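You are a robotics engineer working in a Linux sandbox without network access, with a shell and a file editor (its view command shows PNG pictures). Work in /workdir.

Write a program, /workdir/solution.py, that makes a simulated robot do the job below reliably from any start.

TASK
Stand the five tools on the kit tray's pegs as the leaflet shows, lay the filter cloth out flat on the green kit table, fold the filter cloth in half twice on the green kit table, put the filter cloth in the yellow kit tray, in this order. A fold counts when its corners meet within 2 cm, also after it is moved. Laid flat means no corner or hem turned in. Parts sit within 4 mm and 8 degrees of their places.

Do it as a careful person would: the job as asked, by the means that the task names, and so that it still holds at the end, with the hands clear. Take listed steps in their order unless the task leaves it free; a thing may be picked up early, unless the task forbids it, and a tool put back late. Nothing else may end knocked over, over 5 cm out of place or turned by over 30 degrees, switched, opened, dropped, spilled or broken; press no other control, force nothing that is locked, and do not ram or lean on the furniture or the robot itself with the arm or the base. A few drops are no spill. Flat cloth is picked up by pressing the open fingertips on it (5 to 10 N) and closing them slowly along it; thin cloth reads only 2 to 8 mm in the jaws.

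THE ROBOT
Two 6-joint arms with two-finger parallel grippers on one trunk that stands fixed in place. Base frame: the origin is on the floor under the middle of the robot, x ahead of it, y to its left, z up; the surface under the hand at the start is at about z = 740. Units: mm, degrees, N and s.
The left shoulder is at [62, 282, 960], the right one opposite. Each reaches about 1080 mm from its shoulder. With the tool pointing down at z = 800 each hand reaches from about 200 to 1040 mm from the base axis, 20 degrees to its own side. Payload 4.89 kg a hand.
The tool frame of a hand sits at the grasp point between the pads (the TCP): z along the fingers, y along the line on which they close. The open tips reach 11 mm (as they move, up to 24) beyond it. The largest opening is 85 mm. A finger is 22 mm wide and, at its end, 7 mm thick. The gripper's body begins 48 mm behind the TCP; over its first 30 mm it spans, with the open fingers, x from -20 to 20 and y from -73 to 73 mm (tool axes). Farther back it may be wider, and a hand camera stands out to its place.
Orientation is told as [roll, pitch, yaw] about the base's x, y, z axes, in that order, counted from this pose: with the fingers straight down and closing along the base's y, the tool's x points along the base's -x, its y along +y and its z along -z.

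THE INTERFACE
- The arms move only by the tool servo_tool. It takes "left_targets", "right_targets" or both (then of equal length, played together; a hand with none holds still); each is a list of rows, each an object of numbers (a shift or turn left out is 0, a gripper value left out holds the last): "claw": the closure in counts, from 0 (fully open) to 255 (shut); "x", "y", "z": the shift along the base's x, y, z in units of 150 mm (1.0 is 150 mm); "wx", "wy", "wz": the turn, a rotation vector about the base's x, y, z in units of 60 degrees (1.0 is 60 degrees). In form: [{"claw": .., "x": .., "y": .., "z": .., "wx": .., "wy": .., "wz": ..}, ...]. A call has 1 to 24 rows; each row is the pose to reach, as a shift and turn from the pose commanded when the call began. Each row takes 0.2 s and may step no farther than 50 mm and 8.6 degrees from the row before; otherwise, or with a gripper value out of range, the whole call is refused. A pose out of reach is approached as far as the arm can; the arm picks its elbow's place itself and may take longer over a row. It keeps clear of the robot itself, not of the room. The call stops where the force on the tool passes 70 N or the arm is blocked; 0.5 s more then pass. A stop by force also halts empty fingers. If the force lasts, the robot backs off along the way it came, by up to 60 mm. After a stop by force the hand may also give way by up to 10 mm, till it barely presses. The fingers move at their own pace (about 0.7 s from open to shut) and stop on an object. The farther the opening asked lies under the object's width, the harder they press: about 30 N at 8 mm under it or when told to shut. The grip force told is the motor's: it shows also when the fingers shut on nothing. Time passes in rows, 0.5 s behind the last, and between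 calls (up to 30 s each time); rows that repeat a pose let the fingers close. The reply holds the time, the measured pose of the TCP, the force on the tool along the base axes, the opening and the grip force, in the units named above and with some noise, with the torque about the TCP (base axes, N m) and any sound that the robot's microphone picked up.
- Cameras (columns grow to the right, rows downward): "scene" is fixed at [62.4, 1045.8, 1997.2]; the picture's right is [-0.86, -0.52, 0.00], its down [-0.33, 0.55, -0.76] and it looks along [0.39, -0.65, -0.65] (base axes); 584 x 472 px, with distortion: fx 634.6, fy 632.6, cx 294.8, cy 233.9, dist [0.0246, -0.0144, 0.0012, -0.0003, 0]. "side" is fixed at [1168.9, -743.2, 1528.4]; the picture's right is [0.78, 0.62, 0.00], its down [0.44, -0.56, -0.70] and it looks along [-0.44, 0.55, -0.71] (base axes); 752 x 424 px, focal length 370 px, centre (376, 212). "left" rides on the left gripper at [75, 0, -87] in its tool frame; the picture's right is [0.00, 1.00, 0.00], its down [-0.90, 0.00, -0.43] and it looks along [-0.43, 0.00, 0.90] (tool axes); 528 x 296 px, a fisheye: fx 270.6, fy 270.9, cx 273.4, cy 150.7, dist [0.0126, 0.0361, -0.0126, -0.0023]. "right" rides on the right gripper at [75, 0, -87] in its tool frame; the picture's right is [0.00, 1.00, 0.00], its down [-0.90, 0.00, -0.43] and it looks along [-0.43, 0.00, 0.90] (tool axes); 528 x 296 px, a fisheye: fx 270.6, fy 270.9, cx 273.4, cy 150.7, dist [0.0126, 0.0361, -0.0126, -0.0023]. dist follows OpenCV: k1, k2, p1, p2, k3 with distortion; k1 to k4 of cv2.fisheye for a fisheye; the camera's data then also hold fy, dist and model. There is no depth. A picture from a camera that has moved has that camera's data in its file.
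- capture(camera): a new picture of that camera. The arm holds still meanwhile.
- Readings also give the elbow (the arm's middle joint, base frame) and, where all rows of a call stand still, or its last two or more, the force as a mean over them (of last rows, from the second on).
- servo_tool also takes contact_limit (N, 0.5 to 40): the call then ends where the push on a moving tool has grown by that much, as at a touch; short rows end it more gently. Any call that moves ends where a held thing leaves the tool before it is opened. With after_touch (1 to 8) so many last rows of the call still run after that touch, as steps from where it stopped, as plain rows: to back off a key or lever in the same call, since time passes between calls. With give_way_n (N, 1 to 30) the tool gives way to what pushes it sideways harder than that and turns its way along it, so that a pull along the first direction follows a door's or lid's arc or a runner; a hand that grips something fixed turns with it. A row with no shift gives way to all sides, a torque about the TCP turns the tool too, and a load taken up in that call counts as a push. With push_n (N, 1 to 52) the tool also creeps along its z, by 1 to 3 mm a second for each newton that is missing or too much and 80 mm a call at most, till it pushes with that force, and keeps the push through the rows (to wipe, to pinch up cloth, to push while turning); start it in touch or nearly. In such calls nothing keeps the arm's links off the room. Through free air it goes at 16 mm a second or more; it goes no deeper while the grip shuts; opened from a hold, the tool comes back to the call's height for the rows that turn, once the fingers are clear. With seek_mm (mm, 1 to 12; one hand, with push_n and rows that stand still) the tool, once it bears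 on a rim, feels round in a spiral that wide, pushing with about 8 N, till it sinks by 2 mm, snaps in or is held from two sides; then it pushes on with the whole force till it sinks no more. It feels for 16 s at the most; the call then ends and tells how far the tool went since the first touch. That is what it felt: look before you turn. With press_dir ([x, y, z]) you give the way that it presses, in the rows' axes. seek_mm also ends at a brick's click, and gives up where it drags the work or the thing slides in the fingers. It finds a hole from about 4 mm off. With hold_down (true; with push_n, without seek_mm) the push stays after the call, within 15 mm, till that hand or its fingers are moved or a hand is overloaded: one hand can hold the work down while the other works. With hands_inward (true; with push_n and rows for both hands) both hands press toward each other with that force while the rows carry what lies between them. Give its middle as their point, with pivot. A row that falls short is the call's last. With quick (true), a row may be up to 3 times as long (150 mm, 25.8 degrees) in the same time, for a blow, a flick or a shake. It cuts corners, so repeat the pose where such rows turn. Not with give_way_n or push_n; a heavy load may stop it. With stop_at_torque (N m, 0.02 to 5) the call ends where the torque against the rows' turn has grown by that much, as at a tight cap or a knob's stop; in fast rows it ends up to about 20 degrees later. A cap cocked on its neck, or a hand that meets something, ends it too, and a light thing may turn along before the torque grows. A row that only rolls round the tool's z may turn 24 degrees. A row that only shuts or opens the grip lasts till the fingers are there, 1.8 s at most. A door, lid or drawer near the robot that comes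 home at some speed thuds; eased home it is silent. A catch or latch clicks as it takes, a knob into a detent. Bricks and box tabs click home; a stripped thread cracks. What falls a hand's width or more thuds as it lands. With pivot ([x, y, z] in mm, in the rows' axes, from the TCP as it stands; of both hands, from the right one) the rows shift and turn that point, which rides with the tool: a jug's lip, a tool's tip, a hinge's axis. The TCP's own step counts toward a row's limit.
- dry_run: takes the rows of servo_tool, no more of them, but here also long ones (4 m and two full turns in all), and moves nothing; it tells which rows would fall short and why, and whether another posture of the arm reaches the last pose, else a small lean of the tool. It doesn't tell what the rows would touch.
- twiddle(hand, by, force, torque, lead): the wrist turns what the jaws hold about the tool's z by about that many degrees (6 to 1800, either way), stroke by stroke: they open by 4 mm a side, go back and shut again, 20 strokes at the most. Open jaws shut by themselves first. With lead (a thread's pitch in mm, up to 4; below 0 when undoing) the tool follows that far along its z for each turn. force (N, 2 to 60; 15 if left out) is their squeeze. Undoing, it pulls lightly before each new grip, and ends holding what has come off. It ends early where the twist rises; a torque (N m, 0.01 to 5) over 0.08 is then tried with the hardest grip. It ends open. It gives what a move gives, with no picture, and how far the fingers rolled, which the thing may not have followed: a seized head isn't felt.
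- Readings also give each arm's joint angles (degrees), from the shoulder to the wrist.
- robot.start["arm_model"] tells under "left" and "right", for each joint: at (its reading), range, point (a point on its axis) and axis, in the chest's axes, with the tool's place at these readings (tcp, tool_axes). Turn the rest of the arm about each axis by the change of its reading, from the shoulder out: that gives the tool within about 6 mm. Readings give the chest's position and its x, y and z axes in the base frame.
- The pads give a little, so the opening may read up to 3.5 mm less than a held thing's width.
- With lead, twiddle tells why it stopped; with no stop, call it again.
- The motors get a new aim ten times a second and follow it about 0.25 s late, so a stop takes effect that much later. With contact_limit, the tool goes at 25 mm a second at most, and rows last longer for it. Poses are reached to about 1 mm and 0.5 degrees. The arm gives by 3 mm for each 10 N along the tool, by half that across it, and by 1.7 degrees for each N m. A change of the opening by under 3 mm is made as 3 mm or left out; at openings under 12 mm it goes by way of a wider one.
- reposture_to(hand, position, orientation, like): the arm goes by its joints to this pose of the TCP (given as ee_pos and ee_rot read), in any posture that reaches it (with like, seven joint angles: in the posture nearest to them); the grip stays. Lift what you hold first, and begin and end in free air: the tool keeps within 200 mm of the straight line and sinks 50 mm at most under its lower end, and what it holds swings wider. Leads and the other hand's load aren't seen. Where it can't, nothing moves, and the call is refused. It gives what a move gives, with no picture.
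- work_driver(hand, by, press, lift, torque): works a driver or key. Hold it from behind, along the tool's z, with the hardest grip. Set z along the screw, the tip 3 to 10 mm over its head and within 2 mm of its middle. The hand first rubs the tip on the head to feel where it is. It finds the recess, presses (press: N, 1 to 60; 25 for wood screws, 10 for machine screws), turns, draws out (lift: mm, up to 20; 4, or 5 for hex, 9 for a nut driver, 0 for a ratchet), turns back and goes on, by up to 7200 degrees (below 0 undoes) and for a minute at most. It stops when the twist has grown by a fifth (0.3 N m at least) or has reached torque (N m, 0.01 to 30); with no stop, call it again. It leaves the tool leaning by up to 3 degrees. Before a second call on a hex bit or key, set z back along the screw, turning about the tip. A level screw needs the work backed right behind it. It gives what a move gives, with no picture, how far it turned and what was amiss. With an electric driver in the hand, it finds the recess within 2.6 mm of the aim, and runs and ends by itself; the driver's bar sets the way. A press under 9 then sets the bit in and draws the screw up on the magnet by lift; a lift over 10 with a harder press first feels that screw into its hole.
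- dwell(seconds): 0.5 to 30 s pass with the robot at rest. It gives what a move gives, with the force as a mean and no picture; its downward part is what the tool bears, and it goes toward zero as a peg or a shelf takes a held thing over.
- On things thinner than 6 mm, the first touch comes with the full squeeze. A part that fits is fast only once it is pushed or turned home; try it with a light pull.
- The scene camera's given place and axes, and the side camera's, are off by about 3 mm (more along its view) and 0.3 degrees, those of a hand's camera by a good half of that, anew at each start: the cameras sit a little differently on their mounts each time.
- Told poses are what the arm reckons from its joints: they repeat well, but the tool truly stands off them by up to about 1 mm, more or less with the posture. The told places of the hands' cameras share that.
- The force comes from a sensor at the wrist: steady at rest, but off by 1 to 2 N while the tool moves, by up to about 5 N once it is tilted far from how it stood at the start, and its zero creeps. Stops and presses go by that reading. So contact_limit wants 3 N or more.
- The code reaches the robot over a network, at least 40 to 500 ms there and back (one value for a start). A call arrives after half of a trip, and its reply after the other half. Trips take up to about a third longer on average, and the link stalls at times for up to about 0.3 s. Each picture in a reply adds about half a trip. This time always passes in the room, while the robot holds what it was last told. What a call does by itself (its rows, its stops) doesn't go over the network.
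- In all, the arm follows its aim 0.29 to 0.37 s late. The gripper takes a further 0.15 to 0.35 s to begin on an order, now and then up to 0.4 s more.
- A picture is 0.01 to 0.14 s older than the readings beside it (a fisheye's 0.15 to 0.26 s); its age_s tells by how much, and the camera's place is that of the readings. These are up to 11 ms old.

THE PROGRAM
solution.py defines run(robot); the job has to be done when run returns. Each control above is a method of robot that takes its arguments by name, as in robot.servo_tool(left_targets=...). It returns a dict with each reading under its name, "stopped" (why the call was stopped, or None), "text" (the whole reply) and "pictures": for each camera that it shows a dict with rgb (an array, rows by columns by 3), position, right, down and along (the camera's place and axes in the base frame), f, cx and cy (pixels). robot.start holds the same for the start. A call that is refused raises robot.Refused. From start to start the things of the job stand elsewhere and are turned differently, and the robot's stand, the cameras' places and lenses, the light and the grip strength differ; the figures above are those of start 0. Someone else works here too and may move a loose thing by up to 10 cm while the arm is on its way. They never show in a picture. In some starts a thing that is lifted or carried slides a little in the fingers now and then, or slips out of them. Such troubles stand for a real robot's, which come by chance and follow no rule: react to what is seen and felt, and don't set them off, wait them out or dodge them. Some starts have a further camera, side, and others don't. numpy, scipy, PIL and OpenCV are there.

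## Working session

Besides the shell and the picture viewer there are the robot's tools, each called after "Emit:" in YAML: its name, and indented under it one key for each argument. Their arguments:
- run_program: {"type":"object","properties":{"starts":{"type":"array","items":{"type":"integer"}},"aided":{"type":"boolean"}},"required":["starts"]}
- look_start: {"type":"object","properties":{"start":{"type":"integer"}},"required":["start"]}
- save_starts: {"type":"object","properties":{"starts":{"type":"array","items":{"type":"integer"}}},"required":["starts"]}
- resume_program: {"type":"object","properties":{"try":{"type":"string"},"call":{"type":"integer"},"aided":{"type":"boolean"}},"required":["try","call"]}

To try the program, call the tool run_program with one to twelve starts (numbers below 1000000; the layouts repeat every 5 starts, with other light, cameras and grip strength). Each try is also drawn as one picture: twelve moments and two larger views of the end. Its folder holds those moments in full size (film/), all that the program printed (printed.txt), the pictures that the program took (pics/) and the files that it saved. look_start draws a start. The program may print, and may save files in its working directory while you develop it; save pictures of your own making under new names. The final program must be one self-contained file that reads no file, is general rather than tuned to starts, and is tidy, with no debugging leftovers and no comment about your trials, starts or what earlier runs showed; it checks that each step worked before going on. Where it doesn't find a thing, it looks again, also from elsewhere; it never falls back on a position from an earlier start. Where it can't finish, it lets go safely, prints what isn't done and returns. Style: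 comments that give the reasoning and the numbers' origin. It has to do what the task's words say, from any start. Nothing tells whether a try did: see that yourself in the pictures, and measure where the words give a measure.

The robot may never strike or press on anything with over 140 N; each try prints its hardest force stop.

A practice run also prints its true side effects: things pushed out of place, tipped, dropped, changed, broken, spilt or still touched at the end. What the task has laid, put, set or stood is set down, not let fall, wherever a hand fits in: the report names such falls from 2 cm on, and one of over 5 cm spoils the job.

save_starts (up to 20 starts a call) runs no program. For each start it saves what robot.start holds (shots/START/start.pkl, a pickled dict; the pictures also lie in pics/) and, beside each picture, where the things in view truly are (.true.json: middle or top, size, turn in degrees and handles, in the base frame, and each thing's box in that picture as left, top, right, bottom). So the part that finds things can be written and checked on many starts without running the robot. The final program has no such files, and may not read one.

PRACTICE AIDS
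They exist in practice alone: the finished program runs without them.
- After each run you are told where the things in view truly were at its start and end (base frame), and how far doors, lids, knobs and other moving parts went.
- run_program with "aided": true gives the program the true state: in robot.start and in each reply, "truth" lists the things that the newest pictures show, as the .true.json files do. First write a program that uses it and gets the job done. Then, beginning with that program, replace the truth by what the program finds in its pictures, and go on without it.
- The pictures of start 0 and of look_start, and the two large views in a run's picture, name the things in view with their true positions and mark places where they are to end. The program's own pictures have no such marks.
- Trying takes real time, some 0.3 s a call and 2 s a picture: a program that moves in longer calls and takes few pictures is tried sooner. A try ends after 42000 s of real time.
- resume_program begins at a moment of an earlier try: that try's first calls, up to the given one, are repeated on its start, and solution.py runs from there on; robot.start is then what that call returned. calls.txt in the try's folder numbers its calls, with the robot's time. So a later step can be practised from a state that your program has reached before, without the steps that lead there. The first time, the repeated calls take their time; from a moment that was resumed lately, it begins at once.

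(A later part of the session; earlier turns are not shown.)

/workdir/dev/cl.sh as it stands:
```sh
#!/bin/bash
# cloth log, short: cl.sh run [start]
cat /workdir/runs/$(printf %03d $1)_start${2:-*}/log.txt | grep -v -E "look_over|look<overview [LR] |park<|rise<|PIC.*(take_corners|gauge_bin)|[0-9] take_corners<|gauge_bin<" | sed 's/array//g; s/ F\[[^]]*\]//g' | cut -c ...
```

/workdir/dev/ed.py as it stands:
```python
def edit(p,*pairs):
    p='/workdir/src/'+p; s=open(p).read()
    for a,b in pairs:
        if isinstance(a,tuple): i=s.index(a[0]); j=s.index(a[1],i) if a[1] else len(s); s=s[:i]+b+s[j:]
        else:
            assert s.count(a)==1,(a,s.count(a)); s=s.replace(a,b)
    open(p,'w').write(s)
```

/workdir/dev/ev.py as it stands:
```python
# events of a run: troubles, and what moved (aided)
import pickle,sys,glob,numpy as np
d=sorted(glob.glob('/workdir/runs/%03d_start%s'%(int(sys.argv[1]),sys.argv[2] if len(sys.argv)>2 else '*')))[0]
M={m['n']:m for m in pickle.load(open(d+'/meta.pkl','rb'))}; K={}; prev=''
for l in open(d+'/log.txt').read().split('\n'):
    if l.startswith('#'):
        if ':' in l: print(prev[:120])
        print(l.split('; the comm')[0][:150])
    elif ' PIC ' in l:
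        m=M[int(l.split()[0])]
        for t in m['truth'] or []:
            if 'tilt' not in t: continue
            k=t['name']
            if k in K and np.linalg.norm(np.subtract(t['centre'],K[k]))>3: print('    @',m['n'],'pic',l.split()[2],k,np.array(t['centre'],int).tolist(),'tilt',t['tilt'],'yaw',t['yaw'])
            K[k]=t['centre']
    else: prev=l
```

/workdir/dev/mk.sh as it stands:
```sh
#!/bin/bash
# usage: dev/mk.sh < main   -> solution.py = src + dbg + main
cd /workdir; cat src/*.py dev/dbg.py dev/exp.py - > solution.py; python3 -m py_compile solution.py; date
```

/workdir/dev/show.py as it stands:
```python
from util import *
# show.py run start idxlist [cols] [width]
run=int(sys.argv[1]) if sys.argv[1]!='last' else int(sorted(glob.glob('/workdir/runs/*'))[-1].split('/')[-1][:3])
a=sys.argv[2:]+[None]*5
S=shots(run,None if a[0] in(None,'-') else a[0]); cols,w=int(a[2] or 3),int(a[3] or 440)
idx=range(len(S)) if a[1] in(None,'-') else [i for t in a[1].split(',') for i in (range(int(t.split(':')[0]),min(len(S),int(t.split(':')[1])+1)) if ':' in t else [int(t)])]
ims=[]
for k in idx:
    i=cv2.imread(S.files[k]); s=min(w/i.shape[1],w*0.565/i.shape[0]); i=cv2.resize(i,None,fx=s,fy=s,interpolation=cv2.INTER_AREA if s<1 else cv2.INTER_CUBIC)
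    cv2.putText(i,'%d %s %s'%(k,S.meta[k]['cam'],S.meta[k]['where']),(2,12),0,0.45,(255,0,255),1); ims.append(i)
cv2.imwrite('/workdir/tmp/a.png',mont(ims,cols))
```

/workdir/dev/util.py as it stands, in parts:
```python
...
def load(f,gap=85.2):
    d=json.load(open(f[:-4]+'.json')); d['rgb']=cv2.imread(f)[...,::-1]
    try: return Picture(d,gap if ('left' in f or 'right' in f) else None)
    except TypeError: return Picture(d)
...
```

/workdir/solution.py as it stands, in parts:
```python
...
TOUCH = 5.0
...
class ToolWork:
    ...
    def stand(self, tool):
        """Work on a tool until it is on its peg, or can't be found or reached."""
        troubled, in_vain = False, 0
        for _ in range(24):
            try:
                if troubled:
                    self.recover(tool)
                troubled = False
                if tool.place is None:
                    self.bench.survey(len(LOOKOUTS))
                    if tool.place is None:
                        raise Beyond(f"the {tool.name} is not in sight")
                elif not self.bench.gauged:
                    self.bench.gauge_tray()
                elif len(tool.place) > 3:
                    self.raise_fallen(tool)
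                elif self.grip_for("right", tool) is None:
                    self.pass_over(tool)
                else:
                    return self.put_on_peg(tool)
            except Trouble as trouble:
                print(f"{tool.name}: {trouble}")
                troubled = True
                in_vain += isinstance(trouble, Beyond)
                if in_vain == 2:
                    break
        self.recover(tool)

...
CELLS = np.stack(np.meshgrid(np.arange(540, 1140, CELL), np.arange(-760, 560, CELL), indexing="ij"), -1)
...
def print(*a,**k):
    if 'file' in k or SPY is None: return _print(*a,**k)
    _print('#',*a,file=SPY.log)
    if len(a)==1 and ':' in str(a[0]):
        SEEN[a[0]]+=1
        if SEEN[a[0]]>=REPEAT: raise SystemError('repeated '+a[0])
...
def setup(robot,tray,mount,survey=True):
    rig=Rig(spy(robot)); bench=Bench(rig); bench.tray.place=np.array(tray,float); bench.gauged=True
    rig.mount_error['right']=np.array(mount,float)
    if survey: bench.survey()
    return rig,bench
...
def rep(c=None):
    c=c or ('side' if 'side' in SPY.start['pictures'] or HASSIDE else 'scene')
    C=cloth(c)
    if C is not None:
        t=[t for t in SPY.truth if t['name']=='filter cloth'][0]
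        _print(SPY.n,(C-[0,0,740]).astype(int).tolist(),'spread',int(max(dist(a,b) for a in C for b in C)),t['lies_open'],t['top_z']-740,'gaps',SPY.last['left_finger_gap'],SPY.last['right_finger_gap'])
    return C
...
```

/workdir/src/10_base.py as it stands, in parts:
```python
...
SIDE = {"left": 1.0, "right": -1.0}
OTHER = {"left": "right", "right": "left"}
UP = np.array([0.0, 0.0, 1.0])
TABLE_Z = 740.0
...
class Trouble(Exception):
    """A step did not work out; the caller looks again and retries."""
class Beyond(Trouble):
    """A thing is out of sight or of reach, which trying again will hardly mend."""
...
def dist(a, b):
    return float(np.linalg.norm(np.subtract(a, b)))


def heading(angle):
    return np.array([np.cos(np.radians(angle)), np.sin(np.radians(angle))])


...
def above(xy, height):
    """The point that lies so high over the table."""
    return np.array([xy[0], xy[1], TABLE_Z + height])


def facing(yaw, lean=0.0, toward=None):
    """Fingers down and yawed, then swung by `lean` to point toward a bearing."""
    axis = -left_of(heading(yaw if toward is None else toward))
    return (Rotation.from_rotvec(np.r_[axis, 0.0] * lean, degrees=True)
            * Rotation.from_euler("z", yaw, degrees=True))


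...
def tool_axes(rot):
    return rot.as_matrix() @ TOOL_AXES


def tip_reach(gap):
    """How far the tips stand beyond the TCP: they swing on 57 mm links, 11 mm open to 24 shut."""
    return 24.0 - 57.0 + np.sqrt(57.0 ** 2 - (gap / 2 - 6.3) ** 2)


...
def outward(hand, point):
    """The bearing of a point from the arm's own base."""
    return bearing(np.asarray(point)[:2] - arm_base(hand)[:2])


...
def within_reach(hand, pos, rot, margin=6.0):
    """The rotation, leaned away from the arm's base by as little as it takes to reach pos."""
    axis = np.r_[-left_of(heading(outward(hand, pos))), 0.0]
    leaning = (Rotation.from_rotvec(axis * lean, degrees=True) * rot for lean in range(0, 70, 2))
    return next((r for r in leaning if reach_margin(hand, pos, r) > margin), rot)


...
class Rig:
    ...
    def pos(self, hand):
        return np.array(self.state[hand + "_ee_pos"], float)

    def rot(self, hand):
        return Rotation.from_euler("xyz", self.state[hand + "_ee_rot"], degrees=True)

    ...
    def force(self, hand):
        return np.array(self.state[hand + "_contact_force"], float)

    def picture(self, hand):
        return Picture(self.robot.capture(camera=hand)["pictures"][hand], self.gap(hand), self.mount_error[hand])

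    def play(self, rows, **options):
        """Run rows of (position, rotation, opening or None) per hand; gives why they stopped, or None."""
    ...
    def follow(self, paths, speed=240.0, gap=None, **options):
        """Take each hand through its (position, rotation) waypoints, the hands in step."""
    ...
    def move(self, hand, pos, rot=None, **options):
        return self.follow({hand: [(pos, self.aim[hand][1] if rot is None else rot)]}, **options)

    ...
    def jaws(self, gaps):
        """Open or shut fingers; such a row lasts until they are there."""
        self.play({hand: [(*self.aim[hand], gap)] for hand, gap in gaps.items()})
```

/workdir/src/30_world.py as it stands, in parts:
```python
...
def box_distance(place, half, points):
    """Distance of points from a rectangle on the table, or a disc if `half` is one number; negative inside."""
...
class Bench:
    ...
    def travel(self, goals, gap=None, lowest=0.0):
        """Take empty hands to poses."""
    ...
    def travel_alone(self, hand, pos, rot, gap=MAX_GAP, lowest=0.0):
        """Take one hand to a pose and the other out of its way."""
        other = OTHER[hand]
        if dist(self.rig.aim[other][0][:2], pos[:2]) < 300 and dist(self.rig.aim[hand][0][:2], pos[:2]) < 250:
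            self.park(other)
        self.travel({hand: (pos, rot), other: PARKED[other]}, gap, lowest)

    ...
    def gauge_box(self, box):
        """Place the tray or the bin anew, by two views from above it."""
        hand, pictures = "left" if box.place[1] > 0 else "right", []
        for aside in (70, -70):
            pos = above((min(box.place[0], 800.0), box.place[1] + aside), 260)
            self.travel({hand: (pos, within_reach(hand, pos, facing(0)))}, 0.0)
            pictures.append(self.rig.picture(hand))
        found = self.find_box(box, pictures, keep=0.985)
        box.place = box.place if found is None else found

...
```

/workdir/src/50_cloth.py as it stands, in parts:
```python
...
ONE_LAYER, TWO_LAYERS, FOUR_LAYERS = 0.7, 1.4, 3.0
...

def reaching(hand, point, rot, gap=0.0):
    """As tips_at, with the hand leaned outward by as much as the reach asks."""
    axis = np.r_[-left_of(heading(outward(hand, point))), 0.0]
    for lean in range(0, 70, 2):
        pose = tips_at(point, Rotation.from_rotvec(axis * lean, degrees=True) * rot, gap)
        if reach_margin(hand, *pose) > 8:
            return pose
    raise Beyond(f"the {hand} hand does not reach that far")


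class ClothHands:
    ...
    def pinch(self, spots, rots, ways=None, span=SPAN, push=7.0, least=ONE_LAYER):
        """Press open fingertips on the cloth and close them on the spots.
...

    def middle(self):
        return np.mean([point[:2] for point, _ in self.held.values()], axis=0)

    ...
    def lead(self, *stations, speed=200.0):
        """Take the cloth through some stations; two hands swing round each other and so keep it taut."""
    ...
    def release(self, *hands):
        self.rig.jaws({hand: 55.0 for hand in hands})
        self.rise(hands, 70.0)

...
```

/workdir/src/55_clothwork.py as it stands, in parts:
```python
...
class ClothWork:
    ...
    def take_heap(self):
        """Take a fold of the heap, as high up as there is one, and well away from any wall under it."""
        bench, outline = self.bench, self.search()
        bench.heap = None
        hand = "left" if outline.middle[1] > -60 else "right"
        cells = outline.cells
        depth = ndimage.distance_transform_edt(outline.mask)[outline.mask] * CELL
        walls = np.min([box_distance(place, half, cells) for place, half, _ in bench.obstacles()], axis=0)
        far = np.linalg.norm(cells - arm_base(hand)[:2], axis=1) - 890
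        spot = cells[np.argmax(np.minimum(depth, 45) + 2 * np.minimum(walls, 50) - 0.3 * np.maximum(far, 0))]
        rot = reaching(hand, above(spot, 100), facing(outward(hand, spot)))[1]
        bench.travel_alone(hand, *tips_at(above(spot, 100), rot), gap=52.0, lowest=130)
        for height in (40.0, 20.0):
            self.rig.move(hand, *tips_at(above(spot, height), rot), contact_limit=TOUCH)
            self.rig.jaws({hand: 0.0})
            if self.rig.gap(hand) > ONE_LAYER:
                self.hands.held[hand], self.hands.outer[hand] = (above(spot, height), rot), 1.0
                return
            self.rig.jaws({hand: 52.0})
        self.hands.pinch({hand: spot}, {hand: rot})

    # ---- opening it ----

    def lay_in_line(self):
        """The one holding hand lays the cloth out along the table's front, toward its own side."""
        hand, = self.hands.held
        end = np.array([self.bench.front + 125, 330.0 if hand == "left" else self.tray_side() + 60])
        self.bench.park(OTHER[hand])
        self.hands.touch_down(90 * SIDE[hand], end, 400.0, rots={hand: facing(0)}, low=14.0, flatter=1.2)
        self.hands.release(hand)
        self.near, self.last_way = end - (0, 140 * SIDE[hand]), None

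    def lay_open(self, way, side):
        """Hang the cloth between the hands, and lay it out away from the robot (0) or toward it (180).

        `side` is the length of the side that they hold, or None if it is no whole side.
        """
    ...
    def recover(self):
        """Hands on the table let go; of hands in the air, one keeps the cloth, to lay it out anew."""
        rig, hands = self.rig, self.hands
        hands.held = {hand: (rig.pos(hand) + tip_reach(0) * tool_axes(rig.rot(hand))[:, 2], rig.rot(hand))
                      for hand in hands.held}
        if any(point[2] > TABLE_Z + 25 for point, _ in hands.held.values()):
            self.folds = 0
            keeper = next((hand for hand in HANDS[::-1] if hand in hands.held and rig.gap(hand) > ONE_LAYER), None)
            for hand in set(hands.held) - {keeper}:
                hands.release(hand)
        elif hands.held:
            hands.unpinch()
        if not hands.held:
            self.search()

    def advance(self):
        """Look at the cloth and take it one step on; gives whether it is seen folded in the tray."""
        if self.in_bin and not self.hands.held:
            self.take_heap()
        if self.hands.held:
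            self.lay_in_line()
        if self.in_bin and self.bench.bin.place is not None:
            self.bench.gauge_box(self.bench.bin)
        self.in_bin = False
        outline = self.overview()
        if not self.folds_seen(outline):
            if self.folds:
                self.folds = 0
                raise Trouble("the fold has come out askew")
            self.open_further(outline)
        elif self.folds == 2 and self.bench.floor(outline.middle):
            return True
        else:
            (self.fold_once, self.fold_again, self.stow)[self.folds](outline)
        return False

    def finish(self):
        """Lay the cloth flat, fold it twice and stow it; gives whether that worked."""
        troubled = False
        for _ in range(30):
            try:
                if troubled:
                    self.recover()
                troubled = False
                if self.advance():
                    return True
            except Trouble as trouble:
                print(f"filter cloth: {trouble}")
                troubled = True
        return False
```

View /workdir/tmp/a.png

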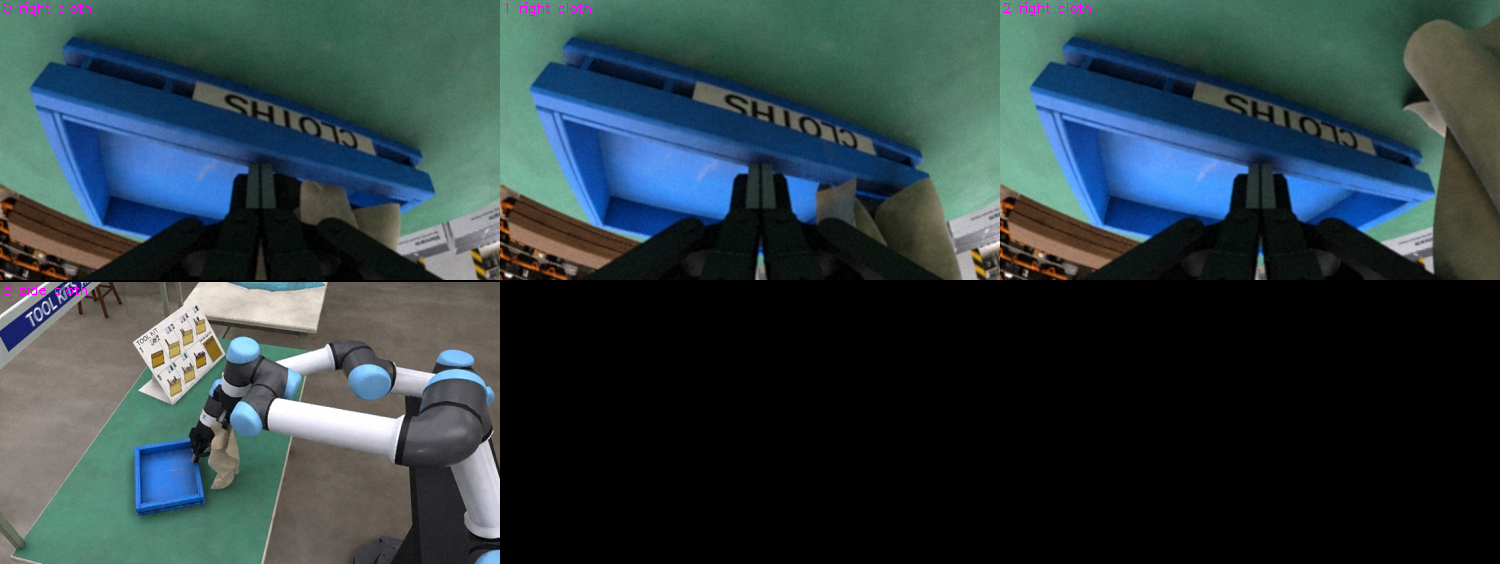

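```bash
cd /workdir; cat dev/ed.py; python3 - <<'E'
import sys; sys.path.insert(0,'dev')
from ed import edit
edit('src/30_world.py',
('''        """Place the tray or the bin anew, by two views from above it."""
        hand,''','''        """Place the tray or the bin anew, by two views from above it."""
        if box.place is None:
            return
        hand,'''),
('''            self.travel({hand: (pos, within_reach(hand, pos, facing(0)))}, 0.0)
''','''            self.travel_alone(hand, pos, within_reach(hand, pos, facing(0)), gap=0.0)
'''))
edit('src/10_base.py',
('''    def picture(self, hand):''','''    def steady_force(self, hand):
        self.state = self.robot.dwell(seconds=1.0)
        return self.force(hand)

    def tips(self, hand):
        return self.pos(hand) + tip_reach(self.gap(hand)) * tool_axes(self.rot(hand))[:, 2]

    def picture(self, hand):'''))
edit('src/50_cloth.py',
('''

def reaching(''','''# Cloth that is caught on the bin comes off under about 16 N; the bin, held halfway along, then needs twice that.
TUG, STEADYING = 18.0, 48.0


def reaching('''),
('''    def middle(self):''','''    def lift_out(self, cells):
        """Lift the cloth, which covers these cells, out of the bin, while the other hand holds that down.

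        It may be caught on a wall.  Its pull then tells where, and it is drawn off upward from outside that wall.
        """
        rig, box = self.rig, self.bench.bin
        (hand, (point, rot)), = self.held.items()
        other, spot, limit = OTHER[hand], point[:2], TOUCH
        rim, outside = (CELLS[np.abs(box_distance(box.place, box.half, CELLS) - by) < 1] for by in (-5, 30))
        press = min(rim, key=lambda at: dist(at, spot + (-60, 90 * SIDE[other]))
                    - 3 * min(np.linalg.norm(cells - at, axis=1).min(), 30))
        # The hand leans away from the other one and bears on an edge of its tips; open, they would fold.
        way = outward(other, press) - 20 * SIDE[other]
        pose = reaching(other, above(press + 10 * heading(way), box.height + 5), facing(way, 28))
        self.bench.travel({other: pose}, 0.0, lowest=130)
        rig.play({other: [(*pose, None)] * 5}, push_n=STEADYING, press_dir=[0, 0, -1], hold_down=True)
        for _ in range(6):
            heights = np.linspace(self.held[hand][0][2] - TABLE_Z, 410, 8)[1:]
            stopped = rig.follow({hand: [reaching(hand, above(spot, height), rot) for height in heights]}, contact_limit=limit)
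            self.held[hand] = point, _ = rig.tips(hand), rot
            if rig.gap(hand) < ONE_LAYER:
                raise Trouble("the cloth has slipped from the fingers")
            if not stopped:
                return
            taut = rig.steady_force(hand)
            self.lead({hand: (point - 30 * UP, rot)})
            pull = taut - rig.steady_force(hand)
            print("pull", pull, point)  # DBG
            if pull[2] < -1.5:
                snag = (point + pull * (TABLE_Z + box.height / 2 - point[2]) / pull[2])[:2]
                spot, limit = outside[np.linalg.norm(outside - snag, axis=1).argmin()], TUG
                print("snag", snag, spot)  # DBG
                self.lead({hand: (np.r_[spot, point[2] - 30], rot)})
        raise Beyond("the cloth is caught in its bin")

    def middle(self):'''))
edit('src/55_clothwork.py',
('''            if self.rig.gap(hand) > ONE_LAYER:
                self.hands.held[hand], self.hands.outer[hand] = (above(spot, height), rot), 1.0
                return
            self.rig.jaws({hand: 52.0})
        self.hands.pinch({hand: spot}, {hand: rot})
''','''            if self.rig.gap(hand) > ONE_LAYER:
                # On a thick fold the fingers stop at a light squeeze; shut anew from close by, they give their full one.
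                for gap in (self.rig.gap(hand) + 4.5, 0.0):
                    self.rig.jaws({hand: gap})
                self.hands.held[hand], self.hands.outer[hand] = (above(spot, height), rot), 1.0
                break
            self.rig.jaws({hand: 52.0})
        else:
            self.hands.pinch({hand: spot}, {hand: rot})
        return cells

    def empty_bin(self):
        box = self.bench.bin
        self.bench.gauge_box(box)
        cells = self.take_heap()
        if box.place is not None and box_distance(box.place, box.half, cells).min() < 0:
            self.hands.lift_out(cells)
        self.in_bin = False
        self.lay_in_line()
        self.bench.gauge_box(box)
'''),
('''        hands.held = {hand: (rig.pos(hand) + tip_reach(0) * tool_axes(rig.rot(hand))[:, 2], rig.rot(hand))
                      for hand in hands.held}
        if any(''','''        hands.held = {hand: (rig.tips(hand), rig.rot(hand)) for hand in hands.held}
        if self.in_bin:
            for hand in list(hands.held):
                rig.move(hand, *reaching(hand, above(self.near, 90), facing(outward(hand, self.near))), contact_limit=TUG)
                hands.release(hand)
        elif any('''),
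('''        if self.in_bin and not self.hands.held:
            self.take_heap()
        if self.hands.held:
            self.lay_in_line()
        if self.in_bin and self.bench.bin.place is not None:
            self.bench.gauge_box(self.bench.bin)
        self.in_bin = False
''','''        if self.in_bin:
            self.empty_bin()
        elif self.hands.held:
            self.lay_in_line()
'''),
('''        troubled = False
        for _ in range(30):''','''        troubled, in_vain = False, 0
        for _ in range(30):'''),
('''                print(f"filter cloth: {trouble}")
                troubled = True
''','''                print(f"filter cloth: {trouble}")
                troubled = True
                in_vain += isinstance(trouble, Beyond)
                if in_vain == 3:
                    break
'''))
E
python3 - <<'E'
import pickle
M=pickle.load(open('/workdir/runs/033_start7/meta.pkl','rb')); print(M[20]['mount'])
E
dev/mk.sh <<'E'
LIMIT=4200; REPEAT=3
def run(robot):
    import pickle
    rig,b=setup(robot,(805,-424,0),MOUNT)
    c=ClothWork(b); print('done',c.finish()); rep('scene')
E
python3 - <<'E'
import pickle
M=pickle.load(open('/workdir/runs/033_start7/meta.pkl','rb')); open('/workdir/solution.py','a').write('MOUNT=%s\n'%M[20]['mount'].round(3).tolist())
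E
tail -3 solution.py
```

```text
def edit(p,*pairs):
    p='/workdir/src/'+p; s=open(p).read()
    for a,b in pairs:
        if isinstance(a,tuple): i=s.index(a[0]); j=s.index(a[1],i) if a[1] else len(s); s=s[:i]+b+s[j:]
        else:
            assert s.count(a)==1,(a,s.count(a)); s=s.replace(a,b)
    open(p,'w').write(s)
[-0.42361947  1.17697719  0.37095221  0.11283496 -0.09759869 -0.04780357]
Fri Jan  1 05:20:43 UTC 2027
    rig,b=setup(robot,(805,-424,0),MOUNT)
    c=ClothWork(b); print('done',c.finish()); rep('scene')
MOUNT=[-0.424, 1.177, 0.371, 0.113, -0.098, -0.048]Traceback (most recent call last):
  File "<stdin>", line 3, in <module>
  File "/workdir/dev/ed.py", line 2, in edit
    p='/workdir/src/'+p; s=open(p).read()
                           ~~~~^^^
FileNotFoundError: [Errno 2] No such file or directory: '/workdir/src/src/30_world.py'
```

```bash
cd /workdir && sed -i "s|p='/workdir/src/'+p;|p='/workdir/src/'+p.replace('src/','');|" dev/ed.py && python3 - <<'E'
import sys; sys.path.insert(0,'dev')
from ed import edit
edit('30_world.py',
('''        """Place the tray or the bin anew, by two views from above it."""
        hand,''','''        """Place the tray or the bin anew, by two views from above it."""
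        if box.place is None:
            return
        hand,'''),
('''            self.travel({hand: (pos, within_reach(hand, pos, facing(0)))}, 0.0)
''','''            self.travel_alone(hand, pos, within_reach(hand, pos, facing(0)), gap=0.0)
'''))
edit('10_base.py',
('''    def picture(self, hand):''','''    def steady_force(self, hand):
        self.state = self.robot.dwell(seconds=1.0)
        return self.force(hand)

    def tips(self, hand):
        return self.pos(hand) + tip_reach(self.gap(hand)) * tool_axes(self.rot(hand))[:, 2]

    def picture(self, hand):'''))
edit('50_cloth.py',
('''

def reaching(''','''# Cloth that is caught on the bin comes off under about 16 N; the bin, held halfway along, then needs twice that.
TUG, STEADYING = 18.0, 48.0


def reaching('''),
('''    def middle(self):''','''    def lift_out(self, cells):
        """Lift the cloth, which covers these cells, out of the bin, while the other hand holds that down.

        It may be caught on a wall.  Its pull then tells where, and it is drawn off upward from outside that wall.
        """
        rig, box = self.rig, self.bench.bin
        (hand, (point, rot)), = self.held.items()
        other, spot, limit = OTHER[hand], point[:2], TOUCH
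        rim, outside = (CELLS[np.abs(box_distance(box.place, box.half, CELLS) - by) < 1] for by in (-5, 30))
        press = min(rim, key=lambda at: dist(at, spot + (-60, 90 * SIDE[other]))
                    - 3 * min(np.linalg.norm(cells - at, axis=1).min(), 30))
        # The hand leans away from the other one and bears on an edge of its tips; open, they would fold.
        way = outward(other, press) - 20 * SIDE[other]
        pose = reaching(other, above(press + 10 * heading(way), box.height + 5), facing(way, 28))
        self.bench.travel({other: pose}, 0.0, lowest=130)
        rig.play({other: [(*pose, None)] * 5}, push_n=STEADYING, press_dir=[0, 0, -1], hold_down=True)
        for _ in range(6):
            heights = np.linspace(self.held[hand][0][2] - TABLE_Z, 410, 8)[1:]
            stopped = rig.follow({hand: [reaching(hand, above(spot, height), rot) for height in heights]}, contact_limit=limit)
            self.held[hand] = point, _ = rig.tips(hand), rot
            if rig.gap(hand) < ONE_LAYER:
                raise Trouble("the cloth has slipped from the fingers")
            if not stopped:
                return
            taut = rig.steady_force(hand)
            self.lead({hand: (point - 30 * UP, rot)})
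            pull = taut - rig.steady_force(hand)
            print("pull", pull, point)  # DBG
            if pull[2] < -1.5:
                snag = (point + pull * (TABLE_Z + box.height / 2 - point[2]) / pull[2])[:2]
                spot, limit = outside[np.linalg.norm(outside - snag, axis=1).argmin()], TUG
                print("snag", snag, spot)  # DBG
                self.lead({hand: (np.r_[spot, point[2] - 30], rot)})
        raise Beyond("the cloth is caught in its bin")

    def middle(self):'''))
edit('55_clothwork.py',
('''            if self.rig.gap(hand) > ONE_LAYER:
                self.hands.held[hand], self.hands.outer[hand] = (above(spot, height), rot), 1.0
                return
            self.rig.jaws({hand: 52.0})
        self.hands.pinch({hand: spot}, {hand: rot})
''','''            if self.rig.gap(hand) > ONE_LAYER:
                # On a thick fold the fingers stop at a light squeeze; shut anew from close by, they give their full one.
                for gap in (self.rig.gap(hand) + 4.5, 0.0):
                    self.rig.jaws({hand: gap})
                self.hands.held[hand], self.hands.outer[hand] = (above(spot, height), rot), 1.0
                break
            self.rig.jaws({hand: 52.0})
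        else:
            self.hands.pinch({hand: spot}, {hand: rot})
        return cells

    def empty_bin(self):
        box = self.bench.bin
        self.bench.gauge_box(box)
        cells = self.take_heap()
        if box.place is not None and box_distance(box.place, box.half, cells).min() < 0:
            self.hands.lift_out(cells)
        self.in_bin = False
        self.lay_in_line()
        self.bench.gauge_box(box)
'''),
('''        hands.held = {hand: (rig.pos(hand) + tip_reach(0) * tool_axes(rig.rot(hand))[:, 2], rig.rot(hand))
                      for hand in hands.held}
        if any(''','''        hands.held = {hand: (rig.tips(hand), rig.rot(hand)) for hand in hands.held}
        if self.in_bin:
            for hand in list(hands.held):
                rig.move(hand, *reaching(hand, above(self.near, 90), facing(outward(hand, self.near))), contact_limit=TUG)
                hands.release(hand)
        elif any('''),
('''        if self.in_bin and not self.hands.held:
            self.take_heap()
        if self.hands.held:
            self.lay_in_line()
        if self.in_bin and self.bench.bin.place is not None:
            self.bench.gauge_box(self.bench.bin)
        self.in_bin = False
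''','''        if self.in_bin:
            self.empty_bin()
        elif self.hands.held:
            self.lay_in_line()
'''),
('''        troubled = False
        for _ in range(30):''','''        troubled, in_vain = False, 0
        for _ in range(30):'''),
('''                print(f"filter cloth: {trouble}")
                troubled = True
''','''                print(f"filter cloth: {trouble}")
                troubled = True
                in_vain += isinstance(trouble, Beyond)
                if in_vain == 3:
                    break
'''))
E
dev/mk.sh <<'E'
LIMIT=3300; REPEAT=3
def run(robot):
    rig,b=setup(robot,(805,-424,0),[-0.424, 1.177, 0.371, 0.113, -0.098, -0.048])
    c=ClothWork(b); print('done',c.finish()); rep('scene')
E
```

```text
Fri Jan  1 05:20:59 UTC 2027
```

Emit:
resume_program:
  try: "033_start7"
  call: 97
  aided: true

```text
start 7: the program crashed; ended at 545 s after 139 calls; force stops 0; side effects: wk bin was pushed out of place; wk cloth is still touched; picture: runs/040_start7/film.png
truly, at the start (base frame, mm): crevice tool middle [762.0, 348.0, 807.0], turned -93.0 degrees; blower cone middle [653.0, 300.0, 792.0], turned -72.0 degrees; dusting brush middle [761.0, 243.0, 778.0], turned -100.0 degrees; stepped adaptor middle [681.0, 186.0, 781.0], turned -104.0 degrees; upholstery tool middle [722.0, 104.0, 777.0], turned -66.0 degrees; filter cloth middle [941.0, 236.0, 777.0], its own corners [[895.0, 232.0, 764.0], [898.0, 140.0, 768.0], [1014.0, 299.0, 787.0], [921.0, 351.0, 744.0]], 18% lying open; green kit table top [965.0, -100.0, 740.0], turned -90.0 degrees; yellow kit tray top [762.0, -425.0, 744.0], turned -90.0 degrees; cloth bin middle [991.0, 160.0, 762.0], turned -64.0 degrees
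truly, at the end (base frame, mm): crevice tool middle [918.0, -325.0, 811.0], turned -91.0 degrees; blower cone middle [918.0, -370.0, 796.0], turned -48.0 degrees; dusting brush middle [918.0, -423.0, 782.0], turned -54.0 degrees; stepped adaptor middle [918.0, -478.0, 785.0], turned -89.0 degrees; upholstery tool middle [918.0, -523.0, 781.0], turned -90.0 degrees; filter cloth middle [762.0, -196.0, 749.0], its own corners [[664.0, -50.0, 740.0], [612.0, -288.0, 741.0], [901.0, -315.0, 749.0], [920.0, -134.0, 761.0]], 72% lying open; green kit table top [965.0, -100.0, 740.0], turned -90.0 degrees; yellow kit tray top [763.0, -425.0, 744.0], turned -90.0 degrees; kit tray middle [805.0, -425.0, 755.0], turned -90.0 degrees; cloth bin middle [968.0, 101.0, 762.0], turned -65.0 degrees
Traceback (most recent call last):
  File "solution.py", line 2141, in run
    c=ClothWork(b); print('done',c.finish()); rep('scene')
                                 ~~~~~~~~^^
  File "solution.py", line 2020, in finish
    if self.advance():
       ~~~~~~~~~~~~^^
  File "solution.py", line 2005, in advance
    self.open_further(outline)
    ~~~~~~~~~~~~~~~~~^^^^^^^^^
  File "solution.py", line 1893, in open_further
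    if stuck or not self.relay(outline):
                    ~~~~~~~~~~^^^^^^^^^
  File "solution.py", line 1846, in relay
    self.lay_open(way, side)
    ~~~~~~~~~~~~~^^^^^^^^^^^
  File "solution.py", line 1804, in lay_open
    return hands.unpinch()
           ~~~~~~~~~~~~~^^
  File "solution.py", line 1571, in unpinch
    self.rise(list(rows))
    ~~~~~~~~~^^^^^^^^^^^^
  File "solution.py", line 1556, in rise
    self.rig.follow({hand: [(pos, within_reach(hand, pos, rot))] for hand, (pos, rot) in poses.items()})
    ~~~~~~~~~~~~~~~^^^^^^^^^^^^^^^^^^^^^^^^^^^^^^^^^^^^^^^^^^^^^^^^^^^^^^^^^^^^^^^^^^^^^^^^^^^^^^^^^^^^^
  File "solution.py", line 265, in follow
    return self.play(rows, **options)
           ~~~~~~~~~^^^^^^^^^^^^^^^^^
  File "solution.py", line 220, in play
    self.state = self.robot.servo_tool(**targets, **options)
                 ~~~~~~~~~~~~~~~~~~~~~^^^^^^^^^^^^^^^^^^^^^^
  File "solution.py", line 2079, in servo_tool
    if time.time()-T0>LIMIT: raise SystemError('dev time limit')
                             ^^^^^^^^^^^^^^^^^^^^^^^^^^^^^^^^^^^
SystemError: dev time limit
```

```bash
cd /workdir; dev/cl.sh 40 7 | grep -v -E "overview<advance [LR]|gauge_box" | cut -c1-150
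```

```text
17 t223/89 take_heap<empty_bin L [946.8,217.6,124.3] [0,-2,-13] g52.4/0 R [600.4,-519.9,249.8] [0,0,0] g52.4/0
18 t226/117 take_heap<empty_bin L [947.0,217.3,64.4] [0,-2,-13] g52.4/0
19 t232/196 jaws<take_heap L [946.8,217.3,63.9] [0,-2,-13] g2.8/10
20 t234/215 jaws<take_heap L [946.8,217.3,64.0] [0,-2,-13] g7.2/0
21 t235/232 jaws<take_heap L [946.8,217.3,64.1] [0,-2,-13] g2.4/24
22 t240/292 lift_out<empty_bin R [899.3,111.0,75.7] [0,-28,52] g0.0/27
23 t242/317 lift_out<empty_bin R [899.3,110.5,70.2] [0,-29,52] g0.0/23
24 t252/458 lift_out<empty_bin L [942.3,217.1,274.9] [0,-10,-13] g2.4/24 stopped in row 9 (left hand): TOUCH
25 t255/505 lead<lift_out L [944.7,217.9,246.1] [0,-8,-12] g2.4/25
# pull [-0.3 -0.8 -2.7] [946.2 216.3 991.5]
# snag [920.8 148.5] [858. 118.]
# filter cloth: the arms would touch each other
26 t263/621 recover<finish L [948.4,250.7,113.4] [0,0,-11] g2.4/24
27 t265/643 jaws<release L [948.7,250.8,113.8] [0,0,-11] g55.2/0
49 t299/765 take_heap<empty_bin L [944.3,211.3,124.4] [0,-2,-14] g52.0/0 R [599.2,-519.9,250.0] [0,0,0] g52.4/0
50 t303/782 take_heap<empty_bin L [944.9,211.3,64.2] [0,-2,-14] g52.0/0
51 t305/807 jaws<take_heap L [945.0,211.4,64.4] [0,-2,-14] g2.0/33
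52 t311/857 jaws<take_heap L [945.0,211.4,64.4] [0,-2,-14] g6.4/0
53 t312/869 jaws<take_heap L [945.0,211.4,64.5] [0,-2,-14] g2.0/30
54 t317/925 lift_out<empty_bin R [896.4,113.8,76.7] [0,-28,52] g0.0/24
55 t318/958 lift_out<empty_bin R [896.4,113.5,70.2] [0,-29,53] g0.0/23
56 t329/1115 lift_out<empty_bin L [938.7,212.0,300.6] [0,-12,-14] g2.4/30 stopped in row 10 (left hand): TOUCH
57 t333/1174 lead<lift_out L [941.7,212.3,272.1] [0,-10,-13] g2.0/30
# pull [-0.1  0.  -3.5] [ 943.5  210.8 1017.3]
# snag [936.2 210.8] [894. 296.]
58 t336/1221 lead<lift_out L [892.8,296.7,270.8] [0,-2,-13] g2.4/30
59 t340/1279 lift_out<empty_bin L [893.1,293.6,331.8] [-1,-1,-13] g2.0/30 stopped in row 4 (left hand): TOUCH
60 t343/1319 lead<lift_out L [893.0,296.4,306.3] [0,-2,-13] g2.0/30
# pull [-0.3 -2.9 -7.3] [ 893.6  293.2 1048.1]
# snag [881.8 179.8] [838. 158.]
61 t346/1370 lead<lift_out L [837.3,158.1,301.7] [0,-2,-13] g2.0/31
62 t353/1462 lift_out<empty_bin L [834.8,159.1,435.0] [0,-8,-13] g2.0/30
# filter cloth: the right hand fell short
65 t362/1572 lead<touch_down L [716.6,-205.7,453.0] [-18,-19,3] g2.0/30
66 t368/1626 lead<touch_down L [724.5,329.3,37.5] [0,0,0] g2.0/30
67 t370/1640 jaws<release L [724.6,329.2,37.6] [0,0,0] g55.6/0
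70 PIC 22 left overview<advance [[730,91,3],[803,87,5],[677,390,8],[686,221,1]] 0.35 50.0
72 PIC 23 left overview<advance [[730,91,3],[803,87,5],[677,390,8],[686,221,1]] 0.35 50.0
# folds 0 excess [ -69.4 -170.8] fill 1.089 flaws [1431, 147, 185, 529] [722.3 224.5  99.6]
# plans (1401, [762, 371], [805, 87], 1, 0, 293.0) (1906, [686, 396], [804, 85], 0, 0, None) (1931, [687, 398], [603, 218], -1, 180, None) (2009, [686
# right corner [805.1  87.2] -44 165 -> [805.1  87.2] -44 189
# left corner [763.  371.2] 53 525 -> [741.7 377.7] 74 395
80 t392/1717 pinch<take_corners L [737.7,355.8,31.4] [0,-12,-82] g39.6/0 R [777.7,92.8,31.7] [0,28,-90] g40.4/0
81 t395/1757 pinch<take_corners L [718.2,352.9,26.1] [0,-12,-82] g4.0/8 R [758.7,92.4,27.3] [0,28,-90] g2.0/29
82 t400/1827 lead<lay_open L [698.1,-61.8,348.9] [0,-12,-90] g3.6/8 R [695.6,-326.3,347.1] [0,28,-99] g2.0/29
83 t401/1853 stretch<lay_open L [697.9,-48.8,348.6] [0,-12,-90] g3.6/8 R [696.0,-337.9,347.2] [0,28,-99] g2.0/29 stopped in row 5 (left hand): TOUCH
84 t407/1933 lead<lay_open L [799.3,37.2,31.1] [0,-12,-91] g3.6/8 R [797.5,-245.4,31.2] [0,28,-99] g2.0/29
85 t414/2060 unpinch<lay_open L [821.1,37.5,23.8] [0,-12,-91] g43.6/0 R [818.9,-248.7,25.4] [0,28,-99] g44.4/1
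89 PIC 28 right overview<advance [[591,-202,-42],[823,-226,1],[758,82,8],[624,46,1]] 0.62 34.0
91 PIC 29 right overview<advance [[591,-202,-42],[823,-226,1],[758,82,8],[624,46,1]] 0.62 34.0
# folds 0 excess [-64.7 -80.5] fill 0.995 flaws [199, 721, 143, 624] [713.8 -89.3  87.1]
# plans (1459, [818, -250], [602, -213], 1, 0, None) (1549, [602, -213], [818, -250], -1, 180, None) (1819, [615, 50], [599, -215], -1, 180, None) (19
# left corner [ 602.2 -213.9] -144 116 -> [ 600.7 -212.9] -144 145
# right corner [ 818.6 -250.6] -53 99 -> [ 820.1 -247.4] -50 57
95 t437/2167 pinch<take_corners L [620.4,-189.1,29.1] [0,0,-10] g39.6/0 R [811.9,-217.1,31.2] [0,8,-9] g39.6/0
96 t441/2224 pinch<take_corners L [624.3,-170.3,24.4] [0,0,-10] g2.4/23 R [816.0,-197.9,26.2] [0,8,-9] g6.0/11
97 t445/2315 lead<lay_open L [703.4,-65.8,345.6] [0,0,-91] g2.4/24 R [703.0,-258.9,347.0] [0,8,-90] g4.0/32
98 t447/2334 stretch<lay_open L [703.0,-64.1,345.7] [0,0,-91] g2.4/24 R [703.1,-260.3,346.7] [0,8,-90] g4.0/33 stopped in row 3 (left hand): TOUCH
99 t450/2387 lead<touch_down L [1004.1,-74.7,349.9] [62,-24,-105] g2.4/23 R [1010.8,-277.3,354.8] [28,11,-85] g3.6/32
100 t454/2440 lead<touch_down L [666.6,-85.1,30.0] [0,0,-91] g2.4/24 R [665.7,-275.2,30.5] [0,8,-90] g3.6/33
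101 t457/2468 unpinch<lay_open L [644.9,-84.6,21.8] [1,0,-91] g44.0/1 R [644.9,-275.2,23.1] [0,8,-90] g44.8/1
105 PIC 32 right overview<advance [[625,-31,1],[662,-272,1],[874,-291,1],[937,-109,30]] 0.7 48.0
107 PIC 33 right overview<advance [[625,-31,1],[662,-272,1],[874,-291,1],[937,-109,30]] 0.7 48.0
# folds 0 excess [-42.5 -44.6] fill 1.005 flaws [685, 950, 1197, 1032] [ 805.3 -154.5  177.7]
# plans (1719, [628, -26], [962, -41], 1, 0, 352.0) (1809, [962, -41], [628, -26], -1, 180, 352.0) (1865, [626, -30], [965, -57], 0, 0, None) (1887, [
# left corner [626.2 -30.8] 149 99 -> [624.8 -31.2] 148 108
# right corner [ 633.5 -272. ] -156 239 -> [ 632.5 -272. ] -158 265
111 t477/2534 pinch<take_corners L [654.7,-49.3,29.3] [0,0,-121] g40.0/0 R [666.0,-258.2,28.9] [0,0,-67] g39.6/0
112 t481/2578 pinch<take_corners L [671.9,-59.6,24.6] [0,0,-121] g2.0/24 R [685.1,-250.2,27.1] [0,0,-67] g5.6/5
113 t484/2607 lead<lay_open L [704.3,-65.1,346.0] [0,0,-125] g2.0/24 R [702.9,-256.4,346.2] [0,0,-70] g2.8/33
114 t485/2629 stretch<lay_open L [704.4,-56.0,346.8] [0,0,-125] g2.0/24 R [703.1,-265.5,346.3] [0,1,-70] g2.8/33 stopped in row 5 (left hand): TOUCH
115 t488/2662 lead<touch_down L [1003.8,-48.0,349.4] [55,7,-121] g2.0/23 R [1010.1,-262.6,354.1] [30,-5,-72] g2.8/33
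116 t492/2710 lead<touch_down L [666.0,-56.4,28.3] [0,0,-124] g2.0/24 R [665.9,-260.3,30.8] [0,0,-71] g2.8/33
117 t500/2796 unpinch<lay_open L [647.5,-43.8,22.8] [0,0,-124] g44.4/0 R [645.9,-267.8,23.9] [0,0,-71] g44.4/1
121 PIC 36 right overview<advance [[623,-28,2],[643,-277,1],[954,-292,1],[949,-75,36]] 0.79 36.0
123 PIC 37 right overview<advance [[623,-28,2],[643,-277,1],[954,-292,1],[949,-75,36]] 0.79 36.0
# folds 0 excess [-30.4 -29.2] fill 0.991 flaws [867, 616, 806, 155] [ 790.5 -166.1  176.3]
# plans (1437, [625, -25], [964, -48], 1, 0, 352.0) (1527, [964, -48], [625, -25], -1, 180, 352.0) (1700, [970, -62], [617, -265], 0, 0, None) (1732, 
# left corner [624.7 -27.1] -224 103 -> [622.9 -29.1] -224 65
# right corner [ 640.4 -279.4] -131 926 -> [ 616.9 -266.7] -160 159
127 t521/2908 pinch<take_corners L [650.5,-45.9,29.8] [0,0,-89] g40.4/0 R [666.9,-262.2,29.0] [0,0,-86] g40.0/0
128 t529/3024 pinch<take_corners L [670.2,-46.0,24.6] [0,0,-89] g3.2/11 R [686.8,-260.4,26.5] [0,0,-86] g3.2/5
129 t532/3059 lead<lay_open L [704.1,-52.8,345.9] [0,0,-94] g3.2/11 R [703.5,-269.6,346.9] [0,0,-91] g3.2/4
130 t533/3081 stretch<lay_open L [703.7,-49.4,346.7] [0,0,-94] g3.2/11 R [704.2,-273.0,346.4] [0,0,-91] g2.8/4 stopped in row 3 (left hand): TOUCH
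131 t537/3139 lead<touch_down L [1004.7,-49.5,350.8] [54,-18,-103] g3.2/10 R [1010.3,-276.8,354.5] [28,4,-90] g2.8/4
132 t542/3246 lead<touch_down L [666.6,-57.9,28.8] [0,0,-94] g3.6/11 R [665.4,-275.3,28.7] [0,0,-91] g3.2/3
133 t545/3310 unpinch<lay_open L [644.5,-56.2,23.6] [0,0,-94] g44.4/1 R [644.2,-275.3,25.4] [0,0,-91] g43.6/0
```

```bash
cd /workdir; python3 dev/ev.py 40 7 | grep "@"; grep -E "^(2[4-9]|3[0-5]|6[2-5]) " runs/040_start7/log.txt | cut -c1-260;  python3 dev/show.py 40 7 22,23,28,29,32,33,36,37 3 600
```

```text
    @ 70 pic 22 cloth bin [968, 101, 762] tilt 0 yaw -65.0
24 t252/458 lift_out<empty_bin L [942.3,217.1,274.9] [0,-10,-13] F[-1,-2,-3] g2.4/24 stopped in row 9 (left hand): TOUCH
25 t255/505 lead<lift_out L [944.7,217.9,246.1] [0,-8,-12] F[-1,0,0] g2.4/25
26 t263/621 recover<finish L [948.4,250.7,113.4] [0,0,-11] F[0,0,0] g2.4/24
27 t265/643 jaws<release L [948.7,250.8,113.8] [0,0,-11] F[0,0,0] g55.2/0
28 t266/656 rise<release L [947.9,250.9,183.3] [0,-4,-11] F[0,0,-1] g55.2/0
29 t271/678 look_over<search L [730.3,200.9,288.8] [0,10,0] F[-1,0,-1] g85.2/0 R [730.9,-419.3,257.4] [0,11,0] F[-1,0,0] g84.8/0
30 t273/683 look_over<search R [729.3,-420.2,290.2] [0,10,0] F[-1,0,0] g84.8/0
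31 PIC 10 left look_over<search [[890,237,9],[900,141,29],[1026,258,18],[871,225,9]] 0.14 95.0
32 PIC 11 right look_over<search [[890,237,9],[900,141,29],[1026,258,18],[871,225,9]] 0.14 95.0
33 t278/696 look_over<search L [770.7,379.2,269.6] [0,10,0] F[0,0,0] g85.2/0 R [699.4,-89.7,269.8] [0,10,0] F[-1,0,-1] g84.8/0
34 PIC 12 left look_over<search [[890,237,9],[900,141,29],[1026,258,18],[871,225,9]] 0.14 95.0
35 PIC 13 right look_over<search [[890,237,9],[900,141,29],[1026,258,18],[871,225,9]] 0.14 95.0
62 t353/1462 lift_out<empty_bin L [834.8,159.1,435.0] [0,-8,-13] F[-1,0,0] g2.0/30
63 t357/1518 park<lay_in_line R [599.6,-520.2,217.1] [1,1,0] F[0,-1,-1] g0.0/24
64 t358/1531 park<lay_in_line R [600.6,-520.6,249.8] [0,0,0] F[0,-1,-1] g0.0/24
65 t362/1572 lead<touch_down L [716.6,-205.7,453.0] [-18,-19,3] F[0,0,0] g2.0/30
```

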